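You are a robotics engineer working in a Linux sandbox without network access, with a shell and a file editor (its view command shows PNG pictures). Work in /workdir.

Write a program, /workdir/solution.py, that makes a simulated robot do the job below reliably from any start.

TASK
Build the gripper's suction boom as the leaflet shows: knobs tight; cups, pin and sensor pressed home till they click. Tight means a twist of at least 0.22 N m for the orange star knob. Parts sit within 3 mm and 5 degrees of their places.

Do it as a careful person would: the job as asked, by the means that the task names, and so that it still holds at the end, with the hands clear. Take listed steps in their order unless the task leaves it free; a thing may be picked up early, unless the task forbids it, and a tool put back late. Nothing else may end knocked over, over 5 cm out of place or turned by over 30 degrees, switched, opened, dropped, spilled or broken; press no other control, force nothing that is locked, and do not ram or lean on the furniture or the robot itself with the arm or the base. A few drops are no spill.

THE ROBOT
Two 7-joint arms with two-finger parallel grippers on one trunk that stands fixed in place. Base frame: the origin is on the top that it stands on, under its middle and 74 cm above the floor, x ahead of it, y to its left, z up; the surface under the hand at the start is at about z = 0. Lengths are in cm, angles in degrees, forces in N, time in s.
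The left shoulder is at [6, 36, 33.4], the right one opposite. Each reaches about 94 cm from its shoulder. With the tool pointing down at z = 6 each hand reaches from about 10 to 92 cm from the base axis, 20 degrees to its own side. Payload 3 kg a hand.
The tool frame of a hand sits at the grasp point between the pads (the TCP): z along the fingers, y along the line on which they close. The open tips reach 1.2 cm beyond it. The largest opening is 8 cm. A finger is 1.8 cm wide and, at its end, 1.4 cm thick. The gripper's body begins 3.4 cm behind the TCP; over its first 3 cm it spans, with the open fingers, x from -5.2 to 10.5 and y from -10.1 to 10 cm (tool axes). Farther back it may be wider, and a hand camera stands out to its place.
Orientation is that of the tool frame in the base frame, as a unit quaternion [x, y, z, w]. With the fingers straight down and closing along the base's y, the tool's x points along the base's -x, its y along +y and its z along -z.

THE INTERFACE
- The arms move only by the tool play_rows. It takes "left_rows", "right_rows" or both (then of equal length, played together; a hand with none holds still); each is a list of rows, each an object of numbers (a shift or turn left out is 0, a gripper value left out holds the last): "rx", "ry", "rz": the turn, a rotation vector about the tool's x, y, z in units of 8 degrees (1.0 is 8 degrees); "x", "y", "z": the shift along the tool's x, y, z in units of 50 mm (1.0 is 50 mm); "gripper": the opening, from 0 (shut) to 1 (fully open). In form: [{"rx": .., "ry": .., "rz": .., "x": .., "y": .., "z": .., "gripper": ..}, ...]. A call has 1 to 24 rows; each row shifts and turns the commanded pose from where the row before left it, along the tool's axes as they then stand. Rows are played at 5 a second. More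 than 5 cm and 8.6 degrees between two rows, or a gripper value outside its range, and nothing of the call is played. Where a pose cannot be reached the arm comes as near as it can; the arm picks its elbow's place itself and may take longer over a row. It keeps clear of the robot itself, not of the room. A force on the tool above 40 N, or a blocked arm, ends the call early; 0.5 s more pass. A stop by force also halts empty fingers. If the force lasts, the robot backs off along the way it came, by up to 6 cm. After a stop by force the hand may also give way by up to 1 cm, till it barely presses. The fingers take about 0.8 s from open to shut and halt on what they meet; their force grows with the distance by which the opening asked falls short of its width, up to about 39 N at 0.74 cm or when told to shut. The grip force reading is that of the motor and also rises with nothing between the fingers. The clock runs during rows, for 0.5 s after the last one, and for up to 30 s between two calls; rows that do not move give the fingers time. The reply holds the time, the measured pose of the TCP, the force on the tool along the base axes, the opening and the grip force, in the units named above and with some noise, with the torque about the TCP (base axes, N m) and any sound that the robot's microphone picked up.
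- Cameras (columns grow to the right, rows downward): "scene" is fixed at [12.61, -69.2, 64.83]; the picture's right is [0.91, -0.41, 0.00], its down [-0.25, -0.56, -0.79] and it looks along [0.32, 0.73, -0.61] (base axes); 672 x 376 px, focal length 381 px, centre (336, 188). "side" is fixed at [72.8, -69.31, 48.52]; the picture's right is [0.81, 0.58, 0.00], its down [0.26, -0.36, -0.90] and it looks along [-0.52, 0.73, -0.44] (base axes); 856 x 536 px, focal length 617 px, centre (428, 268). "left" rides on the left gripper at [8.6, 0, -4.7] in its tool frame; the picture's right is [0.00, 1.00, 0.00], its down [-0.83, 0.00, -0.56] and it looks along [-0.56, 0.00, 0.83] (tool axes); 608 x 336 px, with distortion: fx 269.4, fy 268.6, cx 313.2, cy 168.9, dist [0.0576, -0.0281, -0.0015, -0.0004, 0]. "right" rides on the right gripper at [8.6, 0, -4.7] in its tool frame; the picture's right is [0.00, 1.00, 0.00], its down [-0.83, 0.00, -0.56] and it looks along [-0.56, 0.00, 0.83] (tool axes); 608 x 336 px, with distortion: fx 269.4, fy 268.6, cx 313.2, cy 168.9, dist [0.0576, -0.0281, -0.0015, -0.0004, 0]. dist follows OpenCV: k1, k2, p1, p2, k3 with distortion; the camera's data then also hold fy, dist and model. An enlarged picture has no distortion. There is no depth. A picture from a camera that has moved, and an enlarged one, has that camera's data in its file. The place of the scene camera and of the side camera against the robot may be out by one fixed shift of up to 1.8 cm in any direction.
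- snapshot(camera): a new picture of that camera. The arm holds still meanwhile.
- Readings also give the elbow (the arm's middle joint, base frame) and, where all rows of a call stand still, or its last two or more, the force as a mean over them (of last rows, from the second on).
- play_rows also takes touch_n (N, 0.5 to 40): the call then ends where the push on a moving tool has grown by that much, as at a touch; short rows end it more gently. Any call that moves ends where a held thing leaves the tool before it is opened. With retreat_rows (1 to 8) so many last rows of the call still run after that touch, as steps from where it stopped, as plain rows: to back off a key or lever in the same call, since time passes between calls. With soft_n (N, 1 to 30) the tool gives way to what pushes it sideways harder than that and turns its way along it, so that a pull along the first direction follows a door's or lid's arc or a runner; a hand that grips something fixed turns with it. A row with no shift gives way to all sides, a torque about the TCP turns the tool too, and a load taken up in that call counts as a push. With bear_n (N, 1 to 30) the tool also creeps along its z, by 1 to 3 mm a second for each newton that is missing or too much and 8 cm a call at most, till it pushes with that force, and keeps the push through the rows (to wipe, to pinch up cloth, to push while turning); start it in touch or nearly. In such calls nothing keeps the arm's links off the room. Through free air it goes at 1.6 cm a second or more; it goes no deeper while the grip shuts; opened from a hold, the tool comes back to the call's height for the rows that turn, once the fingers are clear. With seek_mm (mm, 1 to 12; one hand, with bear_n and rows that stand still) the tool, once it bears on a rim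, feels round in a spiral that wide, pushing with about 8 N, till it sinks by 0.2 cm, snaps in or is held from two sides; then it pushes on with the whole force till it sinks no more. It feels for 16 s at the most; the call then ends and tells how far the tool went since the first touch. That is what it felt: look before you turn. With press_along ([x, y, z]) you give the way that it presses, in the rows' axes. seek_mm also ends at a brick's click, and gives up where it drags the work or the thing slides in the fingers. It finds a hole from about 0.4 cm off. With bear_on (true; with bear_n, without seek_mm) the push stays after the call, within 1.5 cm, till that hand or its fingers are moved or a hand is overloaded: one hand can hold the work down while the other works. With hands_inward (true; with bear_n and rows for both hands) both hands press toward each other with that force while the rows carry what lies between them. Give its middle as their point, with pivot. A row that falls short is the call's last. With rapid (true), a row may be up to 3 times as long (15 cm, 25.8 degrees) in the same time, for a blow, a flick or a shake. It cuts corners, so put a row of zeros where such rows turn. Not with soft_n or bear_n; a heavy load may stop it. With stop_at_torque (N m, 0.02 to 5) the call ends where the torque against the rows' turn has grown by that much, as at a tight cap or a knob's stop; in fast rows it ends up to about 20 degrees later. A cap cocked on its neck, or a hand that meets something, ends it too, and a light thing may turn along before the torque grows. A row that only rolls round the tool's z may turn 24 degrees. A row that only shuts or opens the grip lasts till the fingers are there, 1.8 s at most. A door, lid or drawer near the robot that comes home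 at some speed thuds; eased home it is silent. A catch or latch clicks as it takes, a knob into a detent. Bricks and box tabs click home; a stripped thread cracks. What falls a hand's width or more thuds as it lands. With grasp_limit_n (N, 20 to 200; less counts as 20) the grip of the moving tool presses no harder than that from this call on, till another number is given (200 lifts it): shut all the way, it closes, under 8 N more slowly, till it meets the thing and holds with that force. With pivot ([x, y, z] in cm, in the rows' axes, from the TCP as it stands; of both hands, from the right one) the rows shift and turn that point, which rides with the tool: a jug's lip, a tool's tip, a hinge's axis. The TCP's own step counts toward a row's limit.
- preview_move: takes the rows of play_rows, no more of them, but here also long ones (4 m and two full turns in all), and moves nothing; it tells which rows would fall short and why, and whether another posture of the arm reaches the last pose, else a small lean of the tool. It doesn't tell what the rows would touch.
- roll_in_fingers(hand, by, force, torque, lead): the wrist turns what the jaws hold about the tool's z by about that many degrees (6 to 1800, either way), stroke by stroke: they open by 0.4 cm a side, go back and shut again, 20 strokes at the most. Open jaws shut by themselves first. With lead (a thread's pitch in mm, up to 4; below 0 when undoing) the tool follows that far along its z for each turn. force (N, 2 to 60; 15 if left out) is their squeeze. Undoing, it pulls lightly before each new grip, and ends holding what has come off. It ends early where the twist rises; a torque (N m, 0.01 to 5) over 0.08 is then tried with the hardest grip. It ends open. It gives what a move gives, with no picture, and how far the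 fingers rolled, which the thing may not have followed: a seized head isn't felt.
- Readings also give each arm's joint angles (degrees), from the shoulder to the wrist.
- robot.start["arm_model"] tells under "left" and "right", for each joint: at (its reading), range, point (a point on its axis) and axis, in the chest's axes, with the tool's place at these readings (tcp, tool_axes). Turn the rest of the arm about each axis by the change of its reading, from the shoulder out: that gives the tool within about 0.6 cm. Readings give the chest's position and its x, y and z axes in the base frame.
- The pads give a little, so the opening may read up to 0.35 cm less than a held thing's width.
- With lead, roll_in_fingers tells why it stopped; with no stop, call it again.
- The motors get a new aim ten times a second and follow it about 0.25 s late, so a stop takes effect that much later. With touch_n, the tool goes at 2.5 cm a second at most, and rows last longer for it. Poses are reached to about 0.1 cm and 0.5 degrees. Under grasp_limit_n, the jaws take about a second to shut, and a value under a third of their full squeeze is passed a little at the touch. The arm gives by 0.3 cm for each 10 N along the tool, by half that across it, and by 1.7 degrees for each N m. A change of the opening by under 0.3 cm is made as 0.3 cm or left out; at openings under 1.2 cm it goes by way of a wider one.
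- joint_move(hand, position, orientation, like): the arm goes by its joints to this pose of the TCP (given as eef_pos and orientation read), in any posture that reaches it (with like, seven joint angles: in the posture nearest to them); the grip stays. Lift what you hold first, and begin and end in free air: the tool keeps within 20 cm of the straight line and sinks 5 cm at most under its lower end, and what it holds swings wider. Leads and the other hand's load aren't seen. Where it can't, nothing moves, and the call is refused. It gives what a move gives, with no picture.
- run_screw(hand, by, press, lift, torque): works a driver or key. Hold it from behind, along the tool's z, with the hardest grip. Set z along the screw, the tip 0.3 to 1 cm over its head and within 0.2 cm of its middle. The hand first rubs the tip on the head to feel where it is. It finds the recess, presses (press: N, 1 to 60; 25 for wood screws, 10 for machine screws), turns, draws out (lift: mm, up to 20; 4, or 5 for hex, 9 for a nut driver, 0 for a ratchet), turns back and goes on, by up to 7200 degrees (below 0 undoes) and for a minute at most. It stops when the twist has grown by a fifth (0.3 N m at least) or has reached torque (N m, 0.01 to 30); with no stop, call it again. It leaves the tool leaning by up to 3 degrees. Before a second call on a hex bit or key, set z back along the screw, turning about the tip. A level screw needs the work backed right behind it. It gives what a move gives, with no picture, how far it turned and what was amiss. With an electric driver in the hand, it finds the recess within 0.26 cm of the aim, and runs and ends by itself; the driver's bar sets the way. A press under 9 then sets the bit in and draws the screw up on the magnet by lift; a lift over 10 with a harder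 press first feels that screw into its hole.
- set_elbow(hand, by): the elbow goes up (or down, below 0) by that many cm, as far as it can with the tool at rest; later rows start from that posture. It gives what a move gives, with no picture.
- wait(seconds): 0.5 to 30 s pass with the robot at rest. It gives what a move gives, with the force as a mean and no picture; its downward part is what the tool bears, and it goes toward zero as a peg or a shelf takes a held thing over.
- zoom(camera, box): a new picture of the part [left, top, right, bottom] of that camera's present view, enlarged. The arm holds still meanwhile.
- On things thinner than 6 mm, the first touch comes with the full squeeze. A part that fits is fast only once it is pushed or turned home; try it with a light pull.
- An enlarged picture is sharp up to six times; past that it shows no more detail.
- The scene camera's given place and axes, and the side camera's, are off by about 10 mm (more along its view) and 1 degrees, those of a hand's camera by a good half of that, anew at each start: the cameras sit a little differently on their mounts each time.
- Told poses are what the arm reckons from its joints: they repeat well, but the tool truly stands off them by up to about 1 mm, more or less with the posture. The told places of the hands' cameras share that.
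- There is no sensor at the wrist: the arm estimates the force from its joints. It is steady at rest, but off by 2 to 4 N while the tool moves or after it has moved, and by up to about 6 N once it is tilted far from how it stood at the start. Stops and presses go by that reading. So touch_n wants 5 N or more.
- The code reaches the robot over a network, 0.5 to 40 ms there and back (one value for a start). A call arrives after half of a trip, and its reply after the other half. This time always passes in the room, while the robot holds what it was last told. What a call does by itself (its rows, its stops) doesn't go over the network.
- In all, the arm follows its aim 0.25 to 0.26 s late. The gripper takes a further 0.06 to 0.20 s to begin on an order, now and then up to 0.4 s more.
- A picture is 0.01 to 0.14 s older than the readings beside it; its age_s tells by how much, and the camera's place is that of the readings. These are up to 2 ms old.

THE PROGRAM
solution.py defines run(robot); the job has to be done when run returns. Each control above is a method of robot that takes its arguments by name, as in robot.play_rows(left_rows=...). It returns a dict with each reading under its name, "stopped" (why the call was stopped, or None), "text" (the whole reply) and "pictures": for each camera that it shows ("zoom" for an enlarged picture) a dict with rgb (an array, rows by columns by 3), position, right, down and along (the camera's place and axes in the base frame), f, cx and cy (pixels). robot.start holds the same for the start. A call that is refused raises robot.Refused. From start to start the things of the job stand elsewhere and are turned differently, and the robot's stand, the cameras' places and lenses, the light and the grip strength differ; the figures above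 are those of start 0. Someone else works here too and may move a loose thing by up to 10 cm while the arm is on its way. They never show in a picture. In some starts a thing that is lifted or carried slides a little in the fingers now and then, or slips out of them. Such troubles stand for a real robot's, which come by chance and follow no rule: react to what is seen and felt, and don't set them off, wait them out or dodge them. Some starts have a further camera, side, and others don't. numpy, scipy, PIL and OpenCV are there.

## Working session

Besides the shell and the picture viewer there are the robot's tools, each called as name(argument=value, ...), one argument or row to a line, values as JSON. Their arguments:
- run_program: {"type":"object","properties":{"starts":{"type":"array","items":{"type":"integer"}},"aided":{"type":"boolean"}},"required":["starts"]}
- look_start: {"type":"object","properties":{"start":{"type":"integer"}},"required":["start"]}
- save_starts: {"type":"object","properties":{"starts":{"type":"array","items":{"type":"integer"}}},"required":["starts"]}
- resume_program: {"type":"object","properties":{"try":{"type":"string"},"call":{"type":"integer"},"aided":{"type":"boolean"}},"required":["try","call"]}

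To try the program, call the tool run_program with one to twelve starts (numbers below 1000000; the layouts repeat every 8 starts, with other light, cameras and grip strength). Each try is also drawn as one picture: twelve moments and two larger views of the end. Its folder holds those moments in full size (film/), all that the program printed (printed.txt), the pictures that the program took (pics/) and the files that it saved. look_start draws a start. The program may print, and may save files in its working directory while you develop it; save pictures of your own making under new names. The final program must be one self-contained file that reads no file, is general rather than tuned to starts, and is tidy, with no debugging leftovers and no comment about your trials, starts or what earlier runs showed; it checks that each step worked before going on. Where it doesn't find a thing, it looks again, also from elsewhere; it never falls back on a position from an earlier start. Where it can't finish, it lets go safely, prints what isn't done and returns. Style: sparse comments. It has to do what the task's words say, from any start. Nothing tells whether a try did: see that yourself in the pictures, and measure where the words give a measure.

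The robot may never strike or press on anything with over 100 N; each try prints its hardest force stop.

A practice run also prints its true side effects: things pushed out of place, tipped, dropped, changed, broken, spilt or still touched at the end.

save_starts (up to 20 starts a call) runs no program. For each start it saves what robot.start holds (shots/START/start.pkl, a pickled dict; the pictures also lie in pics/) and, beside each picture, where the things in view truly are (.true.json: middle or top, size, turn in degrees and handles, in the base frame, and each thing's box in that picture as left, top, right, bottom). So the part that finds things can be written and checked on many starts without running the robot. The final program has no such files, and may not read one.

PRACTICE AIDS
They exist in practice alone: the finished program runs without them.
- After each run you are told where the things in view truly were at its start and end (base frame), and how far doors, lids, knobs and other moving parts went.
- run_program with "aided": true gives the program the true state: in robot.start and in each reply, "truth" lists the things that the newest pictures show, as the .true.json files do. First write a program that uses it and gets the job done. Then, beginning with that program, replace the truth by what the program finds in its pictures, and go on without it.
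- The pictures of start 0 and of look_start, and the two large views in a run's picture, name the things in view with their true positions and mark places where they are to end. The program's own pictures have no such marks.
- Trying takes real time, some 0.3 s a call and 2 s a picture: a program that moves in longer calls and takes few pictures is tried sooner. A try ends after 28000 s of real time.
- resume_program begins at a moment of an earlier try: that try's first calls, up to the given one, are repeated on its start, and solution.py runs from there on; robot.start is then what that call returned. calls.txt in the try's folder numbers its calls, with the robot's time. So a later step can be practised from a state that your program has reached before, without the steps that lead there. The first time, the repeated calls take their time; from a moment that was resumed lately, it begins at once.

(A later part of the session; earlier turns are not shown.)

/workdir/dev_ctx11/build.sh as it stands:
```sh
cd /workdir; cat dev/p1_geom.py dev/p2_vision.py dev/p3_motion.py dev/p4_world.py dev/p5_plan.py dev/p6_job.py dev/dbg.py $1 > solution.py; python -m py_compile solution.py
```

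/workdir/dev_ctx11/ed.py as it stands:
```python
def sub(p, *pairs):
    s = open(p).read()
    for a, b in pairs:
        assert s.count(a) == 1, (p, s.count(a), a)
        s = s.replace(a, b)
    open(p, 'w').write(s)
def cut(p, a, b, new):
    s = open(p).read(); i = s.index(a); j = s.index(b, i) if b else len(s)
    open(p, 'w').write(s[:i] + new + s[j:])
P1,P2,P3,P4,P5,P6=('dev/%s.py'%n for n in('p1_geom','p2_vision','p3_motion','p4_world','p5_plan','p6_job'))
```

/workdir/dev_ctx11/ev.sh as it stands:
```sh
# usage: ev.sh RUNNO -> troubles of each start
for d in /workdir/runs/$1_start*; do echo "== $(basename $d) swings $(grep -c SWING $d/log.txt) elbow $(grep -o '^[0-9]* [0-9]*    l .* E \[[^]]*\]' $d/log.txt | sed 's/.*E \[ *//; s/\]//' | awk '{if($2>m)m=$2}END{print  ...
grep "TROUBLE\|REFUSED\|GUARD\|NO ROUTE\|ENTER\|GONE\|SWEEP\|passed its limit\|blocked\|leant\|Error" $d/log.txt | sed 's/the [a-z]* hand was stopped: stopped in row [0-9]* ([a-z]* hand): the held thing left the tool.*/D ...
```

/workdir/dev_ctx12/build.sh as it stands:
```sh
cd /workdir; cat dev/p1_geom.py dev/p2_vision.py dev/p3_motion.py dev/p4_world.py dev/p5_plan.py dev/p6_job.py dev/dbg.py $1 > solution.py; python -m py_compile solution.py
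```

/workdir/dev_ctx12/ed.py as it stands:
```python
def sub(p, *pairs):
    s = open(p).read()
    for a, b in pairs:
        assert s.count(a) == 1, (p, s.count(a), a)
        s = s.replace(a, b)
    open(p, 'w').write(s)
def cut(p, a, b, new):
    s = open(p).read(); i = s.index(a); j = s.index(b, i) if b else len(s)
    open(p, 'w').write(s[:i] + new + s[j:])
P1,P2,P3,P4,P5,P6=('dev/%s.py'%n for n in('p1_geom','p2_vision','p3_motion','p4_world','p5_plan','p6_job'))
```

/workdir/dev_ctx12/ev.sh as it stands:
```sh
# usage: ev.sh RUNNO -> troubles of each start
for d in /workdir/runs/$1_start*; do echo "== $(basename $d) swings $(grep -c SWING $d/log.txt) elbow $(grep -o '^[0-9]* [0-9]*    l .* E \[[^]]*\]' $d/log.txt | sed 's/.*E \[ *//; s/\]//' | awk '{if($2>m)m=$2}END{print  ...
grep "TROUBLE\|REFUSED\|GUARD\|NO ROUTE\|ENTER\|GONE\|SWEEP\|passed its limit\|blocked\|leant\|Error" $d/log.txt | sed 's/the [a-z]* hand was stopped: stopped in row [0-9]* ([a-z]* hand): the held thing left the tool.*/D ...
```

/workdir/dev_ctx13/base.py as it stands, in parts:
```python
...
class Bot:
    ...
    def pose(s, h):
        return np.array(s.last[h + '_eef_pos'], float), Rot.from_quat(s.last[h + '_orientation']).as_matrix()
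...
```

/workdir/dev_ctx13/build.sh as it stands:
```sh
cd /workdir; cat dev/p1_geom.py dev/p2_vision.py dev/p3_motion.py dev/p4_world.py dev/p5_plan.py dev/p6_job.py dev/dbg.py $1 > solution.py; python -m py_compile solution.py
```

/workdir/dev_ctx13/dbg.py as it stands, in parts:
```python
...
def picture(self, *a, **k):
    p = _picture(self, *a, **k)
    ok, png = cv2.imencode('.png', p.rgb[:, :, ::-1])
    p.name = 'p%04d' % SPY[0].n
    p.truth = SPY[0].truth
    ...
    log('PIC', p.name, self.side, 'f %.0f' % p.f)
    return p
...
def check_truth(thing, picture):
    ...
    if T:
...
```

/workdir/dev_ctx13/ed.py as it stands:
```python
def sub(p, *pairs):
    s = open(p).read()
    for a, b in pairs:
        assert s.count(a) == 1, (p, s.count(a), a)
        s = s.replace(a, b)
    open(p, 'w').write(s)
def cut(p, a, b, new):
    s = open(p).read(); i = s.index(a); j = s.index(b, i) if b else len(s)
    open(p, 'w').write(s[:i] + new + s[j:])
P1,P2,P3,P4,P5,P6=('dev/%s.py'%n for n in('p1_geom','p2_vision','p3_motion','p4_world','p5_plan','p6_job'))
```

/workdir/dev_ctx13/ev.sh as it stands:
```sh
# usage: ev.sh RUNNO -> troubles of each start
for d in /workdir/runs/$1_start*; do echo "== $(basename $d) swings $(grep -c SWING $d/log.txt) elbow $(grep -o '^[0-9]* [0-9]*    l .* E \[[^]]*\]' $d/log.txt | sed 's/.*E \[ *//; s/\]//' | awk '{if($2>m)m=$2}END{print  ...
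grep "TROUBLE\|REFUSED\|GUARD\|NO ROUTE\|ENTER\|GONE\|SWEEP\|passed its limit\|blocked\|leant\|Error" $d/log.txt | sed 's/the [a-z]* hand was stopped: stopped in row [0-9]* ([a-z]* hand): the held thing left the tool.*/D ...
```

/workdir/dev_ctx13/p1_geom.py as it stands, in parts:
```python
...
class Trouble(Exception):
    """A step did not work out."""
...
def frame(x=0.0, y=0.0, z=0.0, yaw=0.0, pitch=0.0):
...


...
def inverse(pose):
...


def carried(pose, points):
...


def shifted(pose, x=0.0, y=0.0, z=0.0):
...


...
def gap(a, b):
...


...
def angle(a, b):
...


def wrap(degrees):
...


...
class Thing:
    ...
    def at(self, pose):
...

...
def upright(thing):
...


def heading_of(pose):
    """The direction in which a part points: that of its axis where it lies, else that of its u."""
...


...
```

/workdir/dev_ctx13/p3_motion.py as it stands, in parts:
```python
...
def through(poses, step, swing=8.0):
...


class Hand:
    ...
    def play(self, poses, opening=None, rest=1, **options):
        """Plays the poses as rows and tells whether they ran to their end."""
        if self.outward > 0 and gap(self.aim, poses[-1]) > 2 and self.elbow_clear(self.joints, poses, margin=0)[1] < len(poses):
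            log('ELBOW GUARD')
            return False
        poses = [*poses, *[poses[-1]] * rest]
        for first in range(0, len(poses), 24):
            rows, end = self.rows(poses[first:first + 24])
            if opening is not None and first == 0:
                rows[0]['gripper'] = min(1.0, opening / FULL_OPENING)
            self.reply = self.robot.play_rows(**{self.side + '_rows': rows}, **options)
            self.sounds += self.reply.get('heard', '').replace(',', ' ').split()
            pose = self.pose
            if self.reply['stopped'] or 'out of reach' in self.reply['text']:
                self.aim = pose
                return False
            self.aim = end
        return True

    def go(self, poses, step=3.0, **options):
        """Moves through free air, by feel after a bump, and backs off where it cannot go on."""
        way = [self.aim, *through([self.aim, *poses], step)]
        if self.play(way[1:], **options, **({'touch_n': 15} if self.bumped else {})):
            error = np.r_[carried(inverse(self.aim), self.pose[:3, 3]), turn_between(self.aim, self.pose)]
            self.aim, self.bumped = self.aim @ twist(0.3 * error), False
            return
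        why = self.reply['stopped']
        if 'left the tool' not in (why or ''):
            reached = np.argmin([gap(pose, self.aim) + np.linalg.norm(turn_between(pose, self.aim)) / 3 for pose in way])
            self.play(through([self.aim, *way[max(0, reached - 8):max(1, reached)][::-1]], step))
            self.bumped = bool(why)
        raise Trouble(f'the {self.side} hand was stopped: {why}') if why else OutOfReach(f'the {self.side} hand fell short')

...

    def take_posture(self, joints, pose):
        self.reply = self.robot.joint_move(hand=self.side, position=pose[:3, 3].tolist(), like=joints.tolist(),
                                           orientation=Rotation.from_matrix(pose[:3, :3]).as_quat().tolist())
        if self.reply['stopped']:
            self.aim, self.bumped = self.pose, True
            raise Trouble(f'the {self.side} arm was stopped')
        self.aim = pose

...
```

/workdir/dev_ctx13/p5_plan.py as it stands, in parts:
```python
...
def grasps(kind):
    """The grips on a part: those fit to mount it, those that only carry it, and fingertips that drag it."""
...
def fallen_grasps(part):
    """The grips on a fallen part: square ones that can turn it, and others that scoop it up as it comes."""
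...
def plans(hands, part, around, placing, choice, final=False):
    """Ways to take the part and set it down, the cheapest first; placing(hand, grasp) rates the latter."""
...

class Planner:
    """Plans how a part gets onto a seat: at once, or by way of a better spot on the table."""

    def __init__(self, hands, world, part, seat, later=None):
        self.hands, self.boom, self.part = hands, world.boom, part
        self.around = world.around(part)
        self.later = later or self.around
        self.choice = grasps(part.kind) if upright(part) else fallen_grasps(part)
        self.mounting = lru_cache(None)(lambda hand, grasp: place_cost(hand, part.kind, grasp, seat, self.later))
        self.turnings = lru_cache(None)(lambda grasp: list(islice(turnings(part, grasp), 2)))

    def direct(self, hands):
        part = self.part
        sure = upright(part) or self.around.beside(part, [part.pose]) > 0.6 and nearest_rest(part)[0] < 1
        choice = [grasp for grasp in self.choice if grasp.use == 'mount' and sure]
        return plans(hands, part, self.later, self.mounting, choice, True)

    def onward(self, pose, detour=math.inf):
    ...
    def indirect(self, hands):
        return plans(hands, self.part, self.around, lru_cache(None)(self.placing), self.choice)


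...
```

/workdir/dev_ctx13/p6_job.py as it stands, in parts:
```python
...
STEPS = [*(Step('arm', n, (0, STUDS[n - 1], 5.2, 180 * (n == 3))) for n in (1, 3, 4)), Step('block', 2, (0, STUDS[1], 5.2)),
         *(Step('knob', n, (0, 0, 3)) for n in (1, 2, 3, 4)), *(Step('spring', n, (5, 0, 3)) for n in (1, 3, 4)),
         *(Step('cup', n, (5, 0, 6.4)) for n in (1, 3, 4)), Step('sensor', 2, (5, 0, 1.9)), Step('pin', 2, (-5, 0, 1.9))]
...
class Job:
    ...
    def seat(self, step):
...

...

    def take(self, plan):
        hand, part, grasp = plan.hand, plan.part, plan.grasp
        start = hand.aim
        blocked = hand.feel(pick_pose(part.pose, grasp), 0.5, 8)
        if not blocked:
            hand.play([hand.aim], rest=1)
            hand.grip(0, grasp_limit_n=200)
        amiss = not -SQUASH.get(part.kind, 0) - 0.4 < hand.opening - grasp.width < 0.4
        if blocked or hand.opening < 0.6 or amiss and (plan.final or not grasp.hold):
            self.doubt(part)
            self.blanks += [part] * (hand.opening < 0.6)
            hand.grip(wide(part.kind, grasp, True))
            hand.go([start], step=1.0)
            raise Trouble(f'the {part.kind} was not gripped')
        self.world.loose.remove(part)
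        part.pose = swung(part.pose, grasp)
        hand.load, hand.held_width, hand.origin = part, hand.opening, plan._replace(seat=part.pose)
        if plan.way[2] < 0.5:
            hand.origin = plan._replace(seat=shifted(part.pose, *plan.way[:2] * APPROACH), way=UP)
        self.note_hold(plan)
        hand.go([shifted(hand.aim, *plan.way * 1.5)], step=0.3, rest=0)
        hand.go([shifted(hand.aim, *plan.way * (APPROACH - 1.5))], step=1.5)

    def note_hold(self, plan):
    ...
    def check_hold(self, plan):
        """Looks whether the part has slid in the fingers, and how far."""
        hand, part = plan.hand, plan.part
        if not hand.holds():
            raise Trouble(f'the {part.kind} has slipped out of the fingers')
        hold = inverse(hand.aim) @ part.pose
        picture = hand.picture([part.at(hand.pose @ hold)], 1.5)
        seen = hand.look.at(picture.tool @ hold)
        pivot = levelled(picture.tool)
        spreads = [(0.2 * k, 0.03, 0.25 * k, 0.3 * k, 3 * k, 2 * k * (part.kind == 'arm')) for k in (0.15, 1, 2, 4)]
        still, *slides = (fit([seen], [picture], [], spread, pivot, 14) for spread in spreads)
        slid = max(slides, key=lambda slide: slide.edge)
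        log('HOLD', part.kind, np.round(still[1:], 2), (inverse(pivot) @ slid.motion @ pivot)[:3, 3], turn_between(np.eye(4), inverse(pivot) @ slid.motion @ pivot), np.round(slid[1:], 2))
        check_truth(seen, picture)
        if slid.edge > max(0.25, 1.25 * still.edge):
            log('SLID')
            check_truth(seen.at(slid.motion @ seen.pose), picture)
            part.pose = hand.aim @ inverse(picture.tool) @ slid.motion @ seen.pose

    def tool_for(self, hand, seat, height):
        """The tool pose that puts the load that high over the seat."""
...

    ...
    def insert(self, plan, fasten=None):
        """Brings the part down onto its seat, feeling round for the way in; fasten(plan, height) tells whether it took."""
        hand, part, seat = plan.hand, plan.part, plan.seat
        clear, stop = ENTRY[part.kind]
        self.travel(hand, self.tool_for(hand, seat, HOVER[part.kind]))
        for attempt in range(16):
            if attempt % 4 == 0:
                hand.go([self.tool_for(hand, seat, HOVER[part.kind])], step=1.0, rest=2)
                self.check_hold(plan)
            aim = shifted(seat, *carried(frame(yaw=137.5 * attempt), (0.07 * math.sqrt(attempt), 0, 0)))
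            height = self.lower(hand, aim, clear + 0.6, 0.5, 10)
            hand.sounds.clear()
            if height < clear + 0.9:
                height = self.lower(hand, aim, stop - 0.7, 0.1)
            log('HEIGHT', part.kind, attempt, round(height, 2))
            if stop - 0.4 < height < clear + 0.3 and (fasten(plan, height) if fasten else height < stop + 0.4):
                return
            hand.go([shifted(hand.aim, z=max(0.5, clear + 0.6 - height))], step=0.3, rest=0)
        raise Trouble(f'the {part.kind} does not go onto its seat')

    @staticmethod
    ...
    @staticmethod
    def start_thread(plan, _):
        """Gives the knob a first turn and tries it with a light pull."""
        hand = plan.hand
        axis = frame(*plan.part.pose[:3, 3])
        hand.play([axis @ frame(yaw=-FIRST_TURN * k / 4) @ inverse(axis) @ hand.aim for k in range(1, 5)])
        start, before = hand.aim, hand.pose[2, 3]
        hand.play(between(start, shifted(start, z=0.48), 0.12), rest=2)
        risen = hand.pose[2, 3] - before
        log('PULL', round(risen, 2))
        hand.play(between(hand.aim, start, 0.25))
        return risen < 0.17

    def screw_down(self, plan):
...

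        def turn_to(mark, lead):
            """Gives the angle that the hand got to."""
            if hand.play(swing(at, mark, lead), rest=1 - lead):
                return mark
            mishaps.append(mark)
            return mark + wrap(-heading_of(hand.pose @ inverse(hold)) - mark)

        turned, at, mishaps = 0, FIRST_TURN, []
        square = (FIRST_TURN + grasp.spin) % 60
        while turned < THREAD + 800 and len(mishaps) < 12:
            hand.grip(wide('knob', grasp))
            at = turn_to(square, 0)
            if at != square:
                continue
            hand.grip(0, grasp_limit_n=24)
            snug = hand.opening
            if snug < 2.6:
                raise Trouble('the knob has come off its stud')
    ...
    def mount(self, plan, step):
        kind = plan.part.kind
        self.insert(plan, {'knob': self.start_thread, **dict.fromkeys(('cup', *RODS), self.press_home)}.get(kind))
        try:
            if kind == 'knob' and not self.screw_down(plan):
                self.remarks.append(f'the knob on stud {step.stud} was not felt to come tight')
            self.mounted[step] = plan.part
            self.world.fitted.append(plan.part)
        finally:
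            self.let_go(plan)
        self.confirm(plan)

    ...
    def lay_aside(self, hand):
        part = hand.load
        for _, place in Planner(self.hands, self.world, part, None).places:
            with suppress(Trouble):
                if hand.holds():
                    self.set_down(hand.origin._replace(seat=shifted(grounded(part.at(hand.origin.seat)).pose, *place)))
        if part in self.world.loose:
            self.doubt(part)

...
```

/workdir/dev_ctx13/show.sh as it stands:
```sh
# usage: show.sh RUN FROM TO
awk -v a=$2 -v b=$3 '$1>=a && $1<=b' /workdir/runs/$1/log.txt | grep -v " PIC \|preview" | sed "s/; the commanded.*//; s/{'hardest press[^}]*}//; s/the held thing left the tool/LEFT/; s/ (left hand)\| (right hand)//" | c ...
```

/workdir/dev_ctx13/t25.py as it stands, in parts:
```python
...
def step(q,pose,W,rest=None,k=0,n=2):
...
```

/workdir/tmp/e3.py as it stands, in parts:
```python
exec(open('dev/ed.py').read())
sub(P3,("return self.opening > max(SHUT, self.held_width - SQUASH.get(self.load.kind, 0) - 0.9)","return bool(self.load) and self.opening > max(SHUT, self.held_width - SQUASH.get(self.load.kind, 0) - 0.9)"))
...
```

```bash
cd /workdir && grep -v '^[0-9]* [0-9]*    [lr] [0-9]' runs/043_start77/log.txt | grep -v " PIC \|preview\|truth err\|STROKE\|HOLD\|NOTE\|LAST\|CONFIRM\|HEIGHT\|PULL\|EXAMINE\|SWING" | sed 's/; the commanded.*//' | cut -c1-190 | sed -n 1,70p
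```

```text
28 29 boom [28.87 -6.89  0.   -0.17  0.  ] (0.21328588495083362, 0.7411164445391142, 1115.5200000000002) [np.float32(6.384598), np.float32(1.974235)]
28 29 leaflet [51.03  0.73  0.3  -1.81 30.  ] (0.39933667805375933, 0.9208297500127479, 205.4) 0.826848044083892
112 46 NO ROUTE d0112.pkl
112 46 LOOSEN [ 29.1  -9.9  31.4 150.4 -13.8  51.2 -42.3] [ 23.92  -4.25  21.15 154.35  -4.13  47.95 -46.17]
209 50 NO ROUTE d0209.pkl
216 68 CAL right 69.30572745733791 [0.38 1.06 0.75] [ 0.15 -0.09 -0.28] [30.01 -7.01  0.   -0.01  0.  ]
241 104 CAL left 76.01505164086002 [-0.57  0.19 -1.  ] [ 0.16  0.01 -0.39] [29.99 -7.02  0.    0.    0.  ]
241 104 rack [ 28.99 -47.     0.    -0.04   0.  ] (0.31208889184540367, 0.9538687077455673, 420.68000000000006)
241 104 block [ 28.09 -38.54   0.    -6.31   0.  ] [  0.45   0.79 272.6 ] True
241 104 cup [ 42.99 -44.95   0.8    0.     0.  ] [  0.49   0.98 120.96] True
241 104 cup [ 42.99 -37.01   0.8    0.     0.  ] [  0.56   0.98 114.3 ] True
241 104 cup [ 43.04 -28.98   0.8    0.     0.  ] [  0.47   0.98 127.44] True
241 104 knob [41.55 12.44  0.    6.94  0.  ] [ 0.56  0.98 49.05] True
241 104 knob [43.23  2.18 -0.    4.73  0.  ] [ 0.57  0.98 49.65] True
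241 104 knob [43.53 -9.42  0.    9.38  0.  ] [ 0.56  0.99 49.05] True
241 104 knob [37.07 -4.5   0.   26.54  0.  ] [ 0.63  0.99 48.75] True
241 104 spring [32.09 34.74  0.    0.    0.  ] [ 0.37  0.97 66.15] True
241 104 spring [39.23 20.94  0.    0.    0.  ] [ 0.4   0.97 66.3 ] True
241 104 spring [45.56 18.61  0.    0.    0.  ] [ 0.42  0.97 66.3 ] True
241 104 arm [28.35 22.43  0.    0.31  0.  ] [  0.3    0.77 232.96] True
241 104 arm [15.69 20.65 -0.   30.77  0.  ] [  0.31   0.77 245.18] True
241 104 arm [33.46 40.44  0.   -5.71  0.  ] [  0.41   0.76 218.4 ] True
247 125 PLAN knob left stage 4.92 [  0.     2.3    3.18 -10.   -24.     0.     0.     0.67] carry 0 lean 24 24 [0. 0. 1.] [17.99  6.98  0.   10.    0.  ]
260 141 FORCED DROP [26.64, 0.33, 12.77]
260 141 TROUBLE the left hand was stopped: the held thing left the tool
267 150 LEADS knob []
293 177 GONE cup [ 42.99 -37.01   0.8    0.     0.  ]
293 177 LEADS knob []
293 177 LEADS cup [(0.92, [43.0, -37.0, 3.3], 0), (0.74, [43.3, -37.0, 2.4], 0), (0.52, [44.8, -37.0, 2.0], 66), (0.39, [33.0, -28.1, 2.0], 66), (0.34, [34.0, -28.4, 2.4], 0)]
299 197 RECOGNISE cup [ 43.02 -37.     3.26] [-12.07   0.  ] [ 0.52  1.   61.92]
299 197 ENTER cup [ 43.02 -37.     3.26] None False
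331 261 GONE cup [ 42.99 -44.95   0.8    0.     0.  ]
331 261 LEADS knob []
331 261 LEADS cup []
363 308 GONE spring [45.56 18.61  0.    0.    0.  ]
363 308 LEADS knob []
363 308 LEADS spring [(0.8, [45.6, 18.6, 1.6], 0), (0.45, [45.9, 19.0, 1.0], 90)]
370 326 RECOGNISE spring [45.56 18.64  1.61] [-12.18   0.  ] [ 0.64  1.   33.75]
370 326 ENTER spring [45.56 18.64  1.61] None False
370 326 LEADS cup [(0.83, [43.0, -45.0, 3.3], 0), (0.66, [44.4, -46.5, 2.0], 66), (0.62, [43.3, -46.1, 2.4], 0), (0.41, [44.5, -46.4, 1.6], 0)]
377 344 RECOGNISE cup [ 43.01 -44.99   3.26] [-15.01   0.  ] [ 0.57  1.   61.38]
377 344 ENTER cup [ 43.01 -44.99   3.26] None False
441 363 NO ROUTE d0441.pkl
445 371 BOOM [29.99 -7.02  0.    0.    0.  ] [0.02 0.01 0.  ] [  0.52   0.94 114.24]
450 375 PLAN arm left mount 0.29 [5.  5.  1.2 0.  0.  0.  0.  0. ] mount 0 lean 0 0 [0. 0. 1.] [30.01  9.49  5.2   0.    0.  ]
474 409 BOOM [30.01 -7.01  0.    0.    0.  ] [0.01 0.   0.  ] [ 0.76  1.   61.6 ]
479 414 PLAN arm left mount 1.29 [  5.    5.    1.2   0.  -12.    0.    0.    0. ] mount 0 lean 12 12 [0. 0. 1.] [  30.02  -12.51    5.2  -180.      0.  ]
492 428 FORCED DROP [33.36, 22.55, 12.82]
492 428 TROUBLE the left hand was stopped: the held thing left the tool
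498 435 LEADS arm [(0.85, [29.6, 21.5, 2.4], 0), (0.66, [29.5, 22.7, 1.8], 90), (0.65, [30.1, 22.6, 1.8], 90), (0.49, [27.0, 21.4, 1.8], 90), (0.47, [33.1, 22.0, 1.8], 90), (0.36, [29.7, 18.
504 444 RECOGNISE arm [29.65 21.54  2.36] [-10.11   0.  ] [  0.36   0.87 139.88]
504 444 ENTER arm [29.65 21.54  2.36] None False
504 444 LEADS knob []
511 459 PLAN arm left stage 3.03 [  5.    5.    1.2  45.  -12.    0.    0.    0. ] carry 0 lean 12 12 [0. 0. 1.] [ 46.02  32.99   0.   -60.     0.  ]
537 494 BOOM [30.02 -7.01  0.    0.    0.  ] [-0.01  0.04  0.  ] [ 0.75  1.   61.04]
542 499 PLAN arm left mount 0.15 [5.  5.  1.2 0.  0.  0.  0.  0. ] mount 0 lean 0 0 [0. 0. 1.] [  30.01  -12.47    5.2  -180.      0.  ]
572 548 PLAN arm right stage 4.5 [ 5.   5.   1.2 75.  12.   0.   0.   0. ] carry 0 lean 12 12 [0. 0. 1.] [ 14.01   9.03   0.   -30.     0.  ]
623 600 BOOM [30.01 -6.97  0.    0.    0.  ] [-0.01 -0.01  0.  ] [  0.44   0.95 103.04]
632 608 PLAN arm left mount 0.64 [5.  5.  1.2 0.  0.  0.  0.  0. ] mount 0 lean 0 0 [0. 0. 1.] [ 30.   -23.48   5.2    0.     0.  ]
662 660 PLAN block left stage 19.35 [  1.9    3.     0.3  135.     0.     0.     0.     3.48] drag 14 lean 14 14 [0. 0. 1.] [ 30.95 -37.77   0.    -6.38   0.  ]
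695 722 PLAN block right stage 8.54 [  5.2    2.9    3.6    0.   -12.     0.     0.     0.65] mount 0 lean 12 12 [0. 0. 1.] [  46.     33.02    0.   -150.      0.  ]
724 781 BOOM [30.   -6.98  0.    0.    0.  ] [-0.01 -0.04  0.  ] [ 0.77  1.   57.12]
729 786 PLAN block left mount 1.29 [  0.    3.2   3.6 180.    0.    0.    0.    0. ] mount 0 lean 0 0 [0. 0. 1.] [30.   -1.52  5.2   0.    0.  ]
768 845 PLAN knob right mount 1.7 [  0.     2.3    2.97 120.     0.     0.    60.     1.4 ] mount 0 lean 0 0 [0. 0. 1.] [30.05  9.46  8.2  60.18  0.  ]
922 1118 TIGHT 1896.0 0.33000000000000007
940 1142 PLAN knob left mount 2.39 [  0.     2.3    3.18 250.     0.     0.   180.     0.67] mount 0 lean 0 0 [0. 0. 1.] [30.   -1.55  8.2  94.45  0.  ]
943 1145 TROUBLE the knob has been moved
956 1156 ASKEW [ 45.08   2.72   1.63 -70.78  84.3 ] [ 0.02  0.   47.85] True
956 1156 RECOGNISE knob [43.84  2.51  1.53] [-75.44  90.  ] [ 0.02  0.   47.55]
959 1165 LEADS knob [(0.99, [44.8, -6.8, 1.2], 0), (0.64, [44.8, -7.2, 1.0], 0), (0.6, [45.1, -6.7, 1.5], 90), (0.51, [44.9, -6.6, 1.4], 58)]
```

```bash
cd /workdir && cat > tmp/e1.py <<'E'
exec(open('dev/ed.py').read())
sub(P3,
("""        poses = [*poses, *[poses[-1]] * rest]
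""", """        poses = through([self.aim, *poses, *[poses[-1]] * rest], 4.8, 8.4)
"""),
("""            self.play(through([self.aim, *way[max(0, reached - 8):max(1, reached)][::-1]], step))
            self.bumped = bool(why)
""", """            back = [self.aim, *way[max(0, reached - (3 if why else 8)):max(1, reached)][::-1]]
            self.bumped = bool(why)
            self.play(through(back, 0.3 if why else step), **({'touch_n': 12} if why else {}))
"""),
("""    def take_posture(self, joints, pose):
""", """    def take_posture(self, joints, pose):
        \"\"\"Moves by the joints, unless the hand may be in touch with something.\"\"\"
        if self.reply.get('stopped'):
            return
"""))
sub(P5,
("""class Planner:
""", """def on_stud(part, seat):
    return part.kind == 'knob' and gap(part.pose, seat) < 1.5


class Planner:
"""),
("""        self.choice = grasps(part.kind) if upright(part) else fallen_grasps(part)
""", """        self.choice = grasps(part.kind) if upright(part) else fallen_grasps(part)
        self.staying = on_stud(part, seat)
"""),
("""        return plans(hands, part, self.later, self.mounting, choice, True)
""", """        return (plan for plan in plans(hands, part, self.later, self.mounting, choice, True)
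                if not self.staying or angle(plan.seat[:3, 0], part.pose[:3, 0]) < 31)
"""),
("""lru_cache(None)(self.placing), self.choice)""", """lru_cache(None)(self.placing), [] if self.staying else self.choice)"""))
sub(P6,
("""    def take(self, plan):
        hand, part, grasp""", """    def take(self, plan):
        \"\"\"Grips the part and lifts it, unless it is a knob that hangs on its thread.\"\"\"
        hand, part, grasp"""),
("""        hand.go([shifted(hand.aim, *plan.way * 1.5)], step=0.3, rest=0)
        hand.go([shifted(hand.aim, *plan.way * (APPROACH - 1.5))], step=1.5)
""", """        if not (on_stud(part, plan.seat) and self.start_thread(plan)):
            hand.go([shifted(hand.aim, *plan.way * 1.5)], step=0.3, rest=0)
            hand.go([shifted(hand.aim, *plan.way * (APPROACH - 1.5))], step=1.5)
"""),
("""        \"\"\"Looks whether the part has slid in the fingers, and how far.\"\"\"""",
 """        \"\"\"Tells whether the part has slid in the fingers, and notes how far.\"\"\""""),
("""        if slid.edge > max(0.25, 1.25 * still.edge):
            log('SLID')
            check_truth(seen.at(slid.motion @ seen.pose), picture)
            part.pose = hand.aim @ inverse(picture.tool) @ slid.motion @ seen.pose
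""", """        if slid.edge <= max(0.25, 1.25 * still.edge):
            return False
        log('SLID')
        check_truth(seen.at(slid.motion @ seen.pose), picture)
        part.pose = hand.aim @ inverse(picture.tool) @ slid.motion @ seen.pose
        return gap(part.pose, hand.aim @ hold) > 0.1
"""),
("""        for attempt in range(16):
            if attempt % 4 == 0:
                hand.go([self.tool_for(hand, seat, HOVER[part.kind])], step=1.0, rest=2)
                self.check_hold(plan)
            aim = shifted(seat, *carried(frame(yaw=137.5 * attempt), (0.07 * math.sqrt(attempt), 0, 0)))
""", """        misses = 0
        for attempt in range(16):
            hand.go([self.tool_for(hand, seat, HOVER[part.kind])], step=1.0, rest=2)
            if self.check_hold(plan):
                misses = 0
            aim = shifted(seat, *carried(frame(yaw=137.5 * attempt), (0.07 * math.sqrt(misses), 0, 0)))
"""),
("""            hand.go([shifted(hand.aim, z=max(0.5, clear + 0.6 - height))], step=0.3, rest=0)
""", """            hand.go([shifted(hand.aim, z=max(0.5, clear + 0.6 - height))], step=0.3, rest=0)
            misses += 1
"""),
("""    def start_thread(plan, _):
        \"\"\"Gives the knob a first turn and tries it with a light pull.\"\"\"
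        hand = plan.hand
        axis = frame(*plan.part.pose[:3, 3])
        hand.play([axis @ frame(yaw=-FIRST_TURN * k / 4) @ inverse(axis) @ hand.aim for k in range(1, 5)])
""", """    def start_thread(plan, _height=None):
        \"\"\"Gives the knob a first turn under a light push, and tries it with a light pull.\"\"\"
        hand = plan.hand
        axis = frame(*plan.part.pose[:3, 3])
        steps = [(-0.12, -FIRST_TURN * k / 4) for k in range(5)] + [(0, -FIRST_TURN)]
        hand.play([axis @ frame(z=z, yaw=yaw) @ inverse(axis) @ hand.aim for z, yaw in steps])
"""),
("""        turned, at, mishaps = 0, FIRST_TURN, []
        square = (FIRST_TURN + grasp.spin) % 60
""", """        turned, at, mishaps = 0, wrap(heading_of(plan.seat) - heading_of(plan.part.pose)), []
        square = (at + grasp.spin) % 60
"""),
("""        self.insert(plan, {'knob': self.start_thread, **dict.fromkeys(('cup', *RODS), self.press_home)}.get(kind))
""", """        if not on_stud(plan.part, plan.seat):
            self.insert(plan, {'knob': self.start_thread, **dict.fromkeys(('cup', *RODS), self.press_home)}.get(kind))
"""),
("Planner(self.hands, self.world, part, None).places", "Planner(self.hands, self.world, part, frame()).places"))
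E
python tmp/e1.py && grep -n "def heading_of" -A6 dev/p1_geom.py && grep -n "def gap" -A3 dev/p1_geom.py && cat dev/x14.py | head -30
```

```text
256:def heading_of(pose):
257-    """The direction in which a part points: that of its axis where it lies, else that of its u."""
258-    x, y = pose[:2, 2 if lean(pose) > 33 else 0]
259-    return math.degrees(math.atan2(y, x))
260-
261-
262-def tipped(thing, turn):
66:def gap(a, b):
67-    return float(np.linalg.norm(a[:3, 3] - b[:3, 3]))
68-
69-

# cups are first set down on the table; only stud 1 and 3
_survey = Job.survey
def survey(self):
    _survey(self)
    self.steps = [s for s in STEPS if s.stud in (1, 3)] 
    for cup in [t for t in self.world.loose if t.kind == 'cup'][:3]:
        planner = lambda: Planner(self.hands, self.world, cup, shifted(self.seat(SADDLES[3]), z=6))
        with suppress(Trouble):
            self.relocate(self.first_reachable(planner().indirect(self.hands)), planner)
Job.survey = survey
```

```bash
cd /workdir && cat > tmp/e2.py <<'E'
exec(open('dev/ed.py').read())
sub(P5, ("    return part.kind == 'knob' and gap(part.pose, seat) < 1.5", "    return part.kind == 'knob' and seat[2, 3] > 5 and gap(part.pose, seat) < 1.5"))
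E
python tmp/e2.py && cat > dev/x15.py <<'E'

# knob troubles: 1 left on its thread, 2 left loose on the stud, 3 and 4 aimed off
_survey = Job.survey
def survey(self):
    _survey(self)
    self.steps = [s for s in STEPS if s.kind in ('arm', 'block', 'knob')]
Job.survey = survey
SEEN = Counter()
_mount, _screw, _thread, _insert = Job.mount, Job.screw_down, Job.start_thread, Job.insert
def mount(self, plan, step):
    SEEN[step] += 1; Job.case = step.stud if step.kind == 'knob' and SEEN[step] == 1 else 0
    try: _mount(self, plan, step)
    finally: Job.case = 0
def screw_down(self, plan):
    if Job.case in (1, 2): raise Trouble('forced')
    return _screw(self, plan)
def start_thread(plan, h=None):
    return True if Job.case == 2 else _thread(plan, h)
def insert(self, plan, fasten=None):
    if Job.case in (3, 4): plan = plan._replace(seat=shifted(plan.seat, *carried(frame(yaw=np.random.uniform(0, 360)), (0.2, 0, 0))))
    return _insert(self, plan, fasten)
Job.case = 0; Job.mount = mount; Job.screw_down = screw_down; Job.start_thread = staticmethod(start_thread); Job.insert = insert
E
sh dev/build.sh "x15.py" && python -c "import ast;ast.parse(open('solution.py').read())"
```

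```text
cat: x15.py: No such file or directory
```

run_program(
  starts=[71,76,81,82],
  aided=true,
)

```text
start 71: the program ran to its end; ended at 2197 s after 1924 calls; force stops 1, the hardest at 48 N; side effects: none; picture: runs/047_start71/film.png
truly, at the start (base frame, cm): black cup arm middle [21.7, 30.0, 3.7], turned -91.0 degrees; yellow stem spring middle [38.8, 27.3, 1.7], turned -87.0 degrees; black cup arm middle [25.1, 39.1, 3.7], turned -93.0 degrees; yellow stem spring middle [49.7, 36.0, 1.7], turned -117.0 degrees; black cup arm middle [31.6, 46.8, 3.7], turned -64.0 degrees; yellow stem spring middle [47.1, 30.5, 1.7], turned -76.0 degrees; red locator block middle [28.5, -27.2, 1.5], turned -68.0 degrees; blue bellows cup middle [43.0, -19.0, 2.9], turned -90.0 degrees; blue bellows cup middle [43.0, -27.0, 2.9], turned -90.0 degrees; blue bellows cup middle [43.0, -35.0, 2.9], turned -90.0 degrees; tall locating pin middle [26.0, -37.0, 5.6], turned -90.0 degrees; orange-tipped sensor middle [32.0, -37.0, 4.6], turned -90.0 degrees; orange star knob middle [42.2, 22.7, 1.2], turned -82.0 degrees; orange star knob middle [33.6, 14.2, 1.2], turned -71.0 degrees; orange star knob middle [36.4, 7.8, 1.2], turned -97.0 degrees; orange star knob middle [36.8, -7.4, 1.2], turned -116.0 degrees
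truly, at the end (base frame, cm): black cup arm middle [32.3, -13.5, 8.9], turned -90.0 degrees; yellow stem spring middle [35.1, -13.5, 9.9], turned -102.0 degrees; black cup arm middle [27.7, -2.5, 8.9], turned 90.0 degrees; yellow stem spring middle [35.1, 19.5, 9.9], turned -117.0 degrees; black cup arm middle [32.3, 19.5, 8.9], turned -90.0 degrees; yellow stem spring middle [25.1, -2.5, 9.9], turned -166.0 degrees; red locator block middle [30.0, 8.5, 6.7], turned -90.0 degrees; blue bellows cup middle [35.0, -13.5, 13.7], turned -135.0 degrees; blue bellows cup middle [25.0, -2.5, 13.7], turned -75.0 degrees; blue bellows cup middle [35.0, 19.5, 13.7], turned -30.0 degrees; tall locating pin middle [25.0, 8.5, 12.2], turned -75.0 degrees; orange-tipped sensor middle [35.0, 8.5, 11.2], turned 16.0 degrees; orange star knob middle [30.0, -13.5, 9.4], turned 92.0 degrees; orange star knob middle [30.0, -2.5, 9.4], turned 85.0 degrees; orange star knob middle [30.0, 19.5, 9.4], turned -34.0 degrees; orange star knob middle [30.0, 8.5, 9.4], turned -33.0 degrees
The boom is built.

start 76: the program ran to its end; ended at 1931 s after 1267 calls; force stops 0; side effects: none; picture: runs/047_start76/film.png
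truly, at the start (base frame, cm): black cup arm middle [25.9, 38.2, 3.7], turned -96.0 degrees; yellow stem spring middle [42.8, 29.1, 1.7], turned -74.0 degrees; black cup arm middle [29.3, 44.0, 3.7], turned -90.0 degrees; yellow stem spring middle [35.7, 35.2, 1.7], turned -80.0 degrees; black cup arm middle [19.3, 49.9, 3.7], turned -97.0 degrees; yellow stem spring middle [40.9, 38.5, 1.7], turned -127.0 degrees; red locator block middle [26.1, -22.2, 1.5], turned -111.0 degrees; blue bellows cup middle [43.0, -14.0, 2.9], turned -90.0 degrees; blue bellows cup middle [43.0, -22.0, 2.9], turned -90.0 degrees; blue bellows cup middle [43.0, -30.0, 2.9], turned -90.0 degrees; tall locating pin middle [26.0, -32.0, 5.6], turned -90.0 degrees; orange-tipped sensor middle [32.0, -32.0, 4.6], turned -90.0 degrees; orange star knob middle [38.1, 16.6, 1.2], turned -110.0 degrees; orange star knob middle [38.8, 5.2, 1.2], turned -73.0 degrees; orange star knob middle [41.2, 22.8, 1.2], turned -118.0 degrees; orange star knob middle [33.9, -1.9, 1.2], turned -117.0 degrees
truly, at the end (base frame, cm): black cup arm middle [27.7, 2.4, 8.9], turned 90.0 degrees; yellow stem spring middle [35.0, 24.5, 9.9], turned -104.0 degrees; black cup arm middle [32.3, 24.5, 8.9], turned -90.0 degrees; yellow stem spring middle [25.0, 2.4, 9.9], turned -126.0 degrees; black cup arm middle [32.3, -8.5, 8.9], turned -90.0 degrees; yellow stem spring middle [34.9, -8.5, 9.9], turned 72.0 degrees; red locator block middle [30.0, 13.5, 6.7], turned -90.0 degrees; blue bellows cup middle [35.0, -8.5, 13.7], turned -135.0 degrees; blue bellows cup middle [25.0, 2.4, 13.7], turned -75.0 degrees; blue bellows cup middle [35.0, 24.5, 13.7], turned -45.0 degrees; tall locating pin middle [25.1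, 13.4, 12.2], turned -179.0 degrees; orange-tipped sensor middle [35.0, 13.5, 11.2], turned -15.0 degrees; orange star knob middle [30.0, 24.5, 9.4], turned 87.0 degrees; orange star knob middle [30.0, -8.5, 9.4], turned -140.0 degrees; orange star knob middle [30.0, 13.5, 9.4], turned -32.0 degrees; orange star knob middle [30.0, 2.5, 9.4], turned -32.0 degrees
The boom is built.

start 81: the program ran to its end; ended at 2223 s after 1675 calls; force stops 0; side effects: none; picture: runs/047_start81/film.png
truly, at the start (base frame, cm): black cup arm middle [26.8, 48.5, 3.7], turned -79.0 degrees; yellow stem spring middle [35.2, 40.4, 1.7], turned -66.0 degrees; black cup arm middle [12.0, 51.4, 3.7], turned -98.0 degrees; yellow stem spring middle [35.3, 46.1, 1.7], turned -71.0 degrees; black cup arm middle [20.0, 60.2, 3.7], turned -61.0 degrees; yellow stem spring middle [35.6, 60.6, 1.7], turned -94.0 degrees; red locator block middle [24.0, -10.5, 1.5], turned -114.0 degrees; blue bellows cup middle [38.0, -4.0, 2.9], turned -90.0 degrees; blue bellows cup middle [38.0, -12.0, 2.9], turned -90.0 degrees; blue bellows cup middle [38.0, -20.0, 2.9], turned -90.0 degrees; tall locating pin middle [21.0, -22.0, 5.6], turned -90.0 degrees; orange-tipped sensor middle [27.0, -22.0, 4.6], turned -90.0 degrees; orange star knob middle [39.1, 33.3, 1.2], turned -100.0 degrees; orange star knob middle [29.1, 15.1, 1.2], turned -127.0 degrees; orange star knob middle [32.4, 31.9, 1.2], turned -70.0 degrees; orange star knob middle [32.4, 5.7, 1.2], turned -121.0 degrees
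truly, at the end (base frame, cm): black cup arm middle [22.7, 12.5, 8.9], turned 90.0 degrees; yellow stem spring middle [30.0, 1.5, 9.9], turned 145.0 degrees; black cup arm middle [27.3, 1.5, 8.9], turned -90.0 degrees; yellow stem spring middle [20.0, 12.5, 9.9], turned -100.0 degrees; black cup arm middle [27.3, 34.5, 8.9], turned -90.0 degrees; yellow stem spring middle [30.1, 34.4, 9.9], turned -125.0 degrees; red locator block middle [25.0, 23.5, 6.7], turned -90.0 degrees; blue bellows cup middle [30.0, 1.5, 13.7], turned -120.0 degrees; blue bellows cup middle [20.0, 12.5, 13.7], turned -60.0 degrees; blue bellows cup middle [30.0, 34.5, 13.7], turned -43.0 degrees; tall locating pin middle [20.0, 23.6, 12.2], turned -120.0 degrees; orange-tipped sensor middle [30.0, 23.5, 11.2], turned 74.0 degrees; orange star knob middle [25.0, 1.5, 9.4], turned 23.0 degrees; orange star knob middle [25.0, 23.5, 9.4], turned 158.0 degrees; orange star knob middle [25.0, 34.5, 9.4], turned -78.0 degrees; orange star knob middle [25.0, 12.5, 9.4], turned -35.0 degrees
The boom is built.

start 82: the program ran to its end; ended at 1946 s after 1229 calls; force stops 0; side effects: none; picture: runs/047_start82/film.png
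truly, at the start (base frame, cm): black cup arm middle [29.2, 33.1, 3.7], turned -96.0 degrees; yellow stem spring middle [50.0, 24.2, 1.7], turned -117.0 degrees; black cup arm middle [24.5, 40.8, 3.7], turned -93.0 degrees; yellow stem spring middle [48.2, 33.0, 1.7], turned -63.0 degrees; black cup arm middle [34.3, 49.0, 3.7], turned -103.0 degrees; yellow stem spring middle [47.5, 42.1, 1.7], turned -62.0 degrees; red locator block middle [28.7, -28.5, 1.5], turned -85.0 degrees; blue bellows cup middle [43.0, -19.0, 2.9], turned -90.0 degrees; blue bellows cup middle [43.0, -27.0, 2.9], turned -90.0 degrees; blue bellows cup middle [43.0, -35.0, 2.9], turned -90.0 degrees; tall locating pin middle [26.0, -37.0, 5.6], turned -90.0 degrees; orange-tipped sensor middle [32.0, -37.0, 4.6], turned -90.0 degrees; orange star knob middle [36.7, 9.4, 1.2], turned -123.0 degrees; orange star knob middle [44.0, 12.4, 1.2], turned -106.0 degrees; orange star knob middle [38.8, 0.7, 1.2], turned -110.0 degrees; orange star knob middle [36.6, -7.3, 1.2], turned -126.0 degrees
truly, at the end (base frame, cm): black cup arm middle [27.7, -2.5, 8.9], turned 90.0 degrees; yellow stem spring middle [35.1, -13.4, 9.9], turned 138.0 degrees; black cup arm middle [32.3, -13.4, 8.9], turned -90.0 degrees; yellow stem spring middle [35.1, 19.5, 9.9], turned 147.0 degrees; black cup arm middle [32.3, 19.5, 8.9], turned -90.0 degrees; yellow stem spring middle [25.1, -2.5, 9.9], turned -166.0 degrees; red locator block middle [30.0, 8.4, 6.7], turned -90.0 degrees; blue bellows cup middle [35.0, -13.4, 13.7], turned -135.0 degrees; blue bellows cup middle [25.0, -2.5, 13.7], turned -75.0 degrees; blue bellows cup middle [35.0, 19.5, 13.7], turned -30.0 degrees; tall locating pin middle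 [25.0, 8.4, 12.3], turned -75.0 degrees; orange-tipped sensor middle [35.0, 8.4, 11.2], turned 16.0 degrees; orange star knob middle [30.0, -2.5, 9.4], turned 143.0 degrees; orange star knob middle [30.0, 8.5, 9.4], turned 83.0 degrees; orange star knob middle [30.0, -13.5, 9.4], turned -158.0 degrees; orange star knob middle [30.0, 19.5, 9.4], turned -156.0 degrees
The boom is built.
```

```bash
cd /workdir && cat dev/build.sh; sh dev/ev.sh 047; grep -n "passed its limit" runs/047_start71/log.txt | cut -c1-200; grep -h "HEIGHT [a-z]* [1-9]" runs/047_start*/log.txt
```

```text
cd /workdir; cat dev/p1_geom.py dev/p2_vision.py dev/p3_motion.py dev/p4_world.py dev/p5_plan.py dev/p6_job.py dev/dbg.py $1 > solution.py; python -m py_compile solution.py
== 047_start71 swings 52 elbow 44 1924 2197 END 159.165841319
723 1043 TROUBLE the knob has been moved
746 1076 ENTER knob [40.65 42.91  1.25] None False
987 1472    r 6  [31.1, -12.63, 10.81]  2 (right hand): the force on the tool passed its limit at 48 N (the re
988 1473 TROUBLE the right hand was stopped: stopped in row 2 (right hand): the force on the tool passed its l
1013 1479 NO ROUTE d1013.pkl
1031 1480 NO ROUTE d1031.pkl
1061 1481 NO ROUTE d1061.pkl
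1078 1483 NO ROUTE d1078.pkl
1116 1487 NO ROUTE d1116.pkl
1139 1488 NO ROUTE d1139.pkl
1167 1489 NO ROUTE d1167.pkl
1187 1491 NO ROUTE d1187.pkl
1210 1494 NO ROUTE d1210.pkl
1234 1496 NO ROUTE d1234.pkl
== 047_start76 swings 15 elbow 46 1267 1930 END 116.233370345
880 1500 TROUBLE the spring has been moved
897 1518 ENTER spring [32.72 39.04  1.61] None False
== 047_start81 swings 33 elbow 55 1675 2223 END 187.14922845299998
130 48 NO ROUTE d0130.pkl
239 50 NO ROUTE d0239.pkl
339 204 TROUBLE DROP
351 214 ENTER knob [34.49 29.95  1.53] None False
410 315 ENTER knob [ 51.28 -29.71   1.25] None False
463 386 TROUBLE DROP
475 399 ENTER arm [32.97 54.08  1.8 ] None False
516 468 ENTER arm [51.04 63.9   2.36] None False
== 047_start82 swings 10 elbow 45 1229 1946 END 118.758931845
905 1498 TROUBLE DROP
917 1508 ENTER spring [50.17 33.95  1.  ] None False
948 1560 ENTER spring [56.52 35.76  1.61] None False
1103:987 1472    r 6  [31.1, -12.63, 10.81] yaw 38 lean 13 F [-11.7, -4.5, 9.4] Tz -0.15 op 2.95 31.7 E [  2 -24  64] sw 20 q3 96 stopped in row 2 (right hand): the force on the tool passed its limit 
1105:988 1473 TROUBLE the right hand was stopped: stopped in row 2 (right hand): the force on the tool passed its limit at 48 N (the readings are from after the stop); the commanded pose is now the me
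466 538 HEIGHT block 1 0.58
471 546 HEIGHT block 2 1.68
476 554 HEIGHT block 3 1.84
482 566 HEIGHT block 4 0.12
961 1432 HEIGHT knob 1 0.04
966 1440 HEIGHT knob 2 0.76
974 1454 HEIGHT knob 3 0.88
982 1466 HEIGHT knob 4 0.9
1114 1351 HEIGHT knob 1 0.69
```

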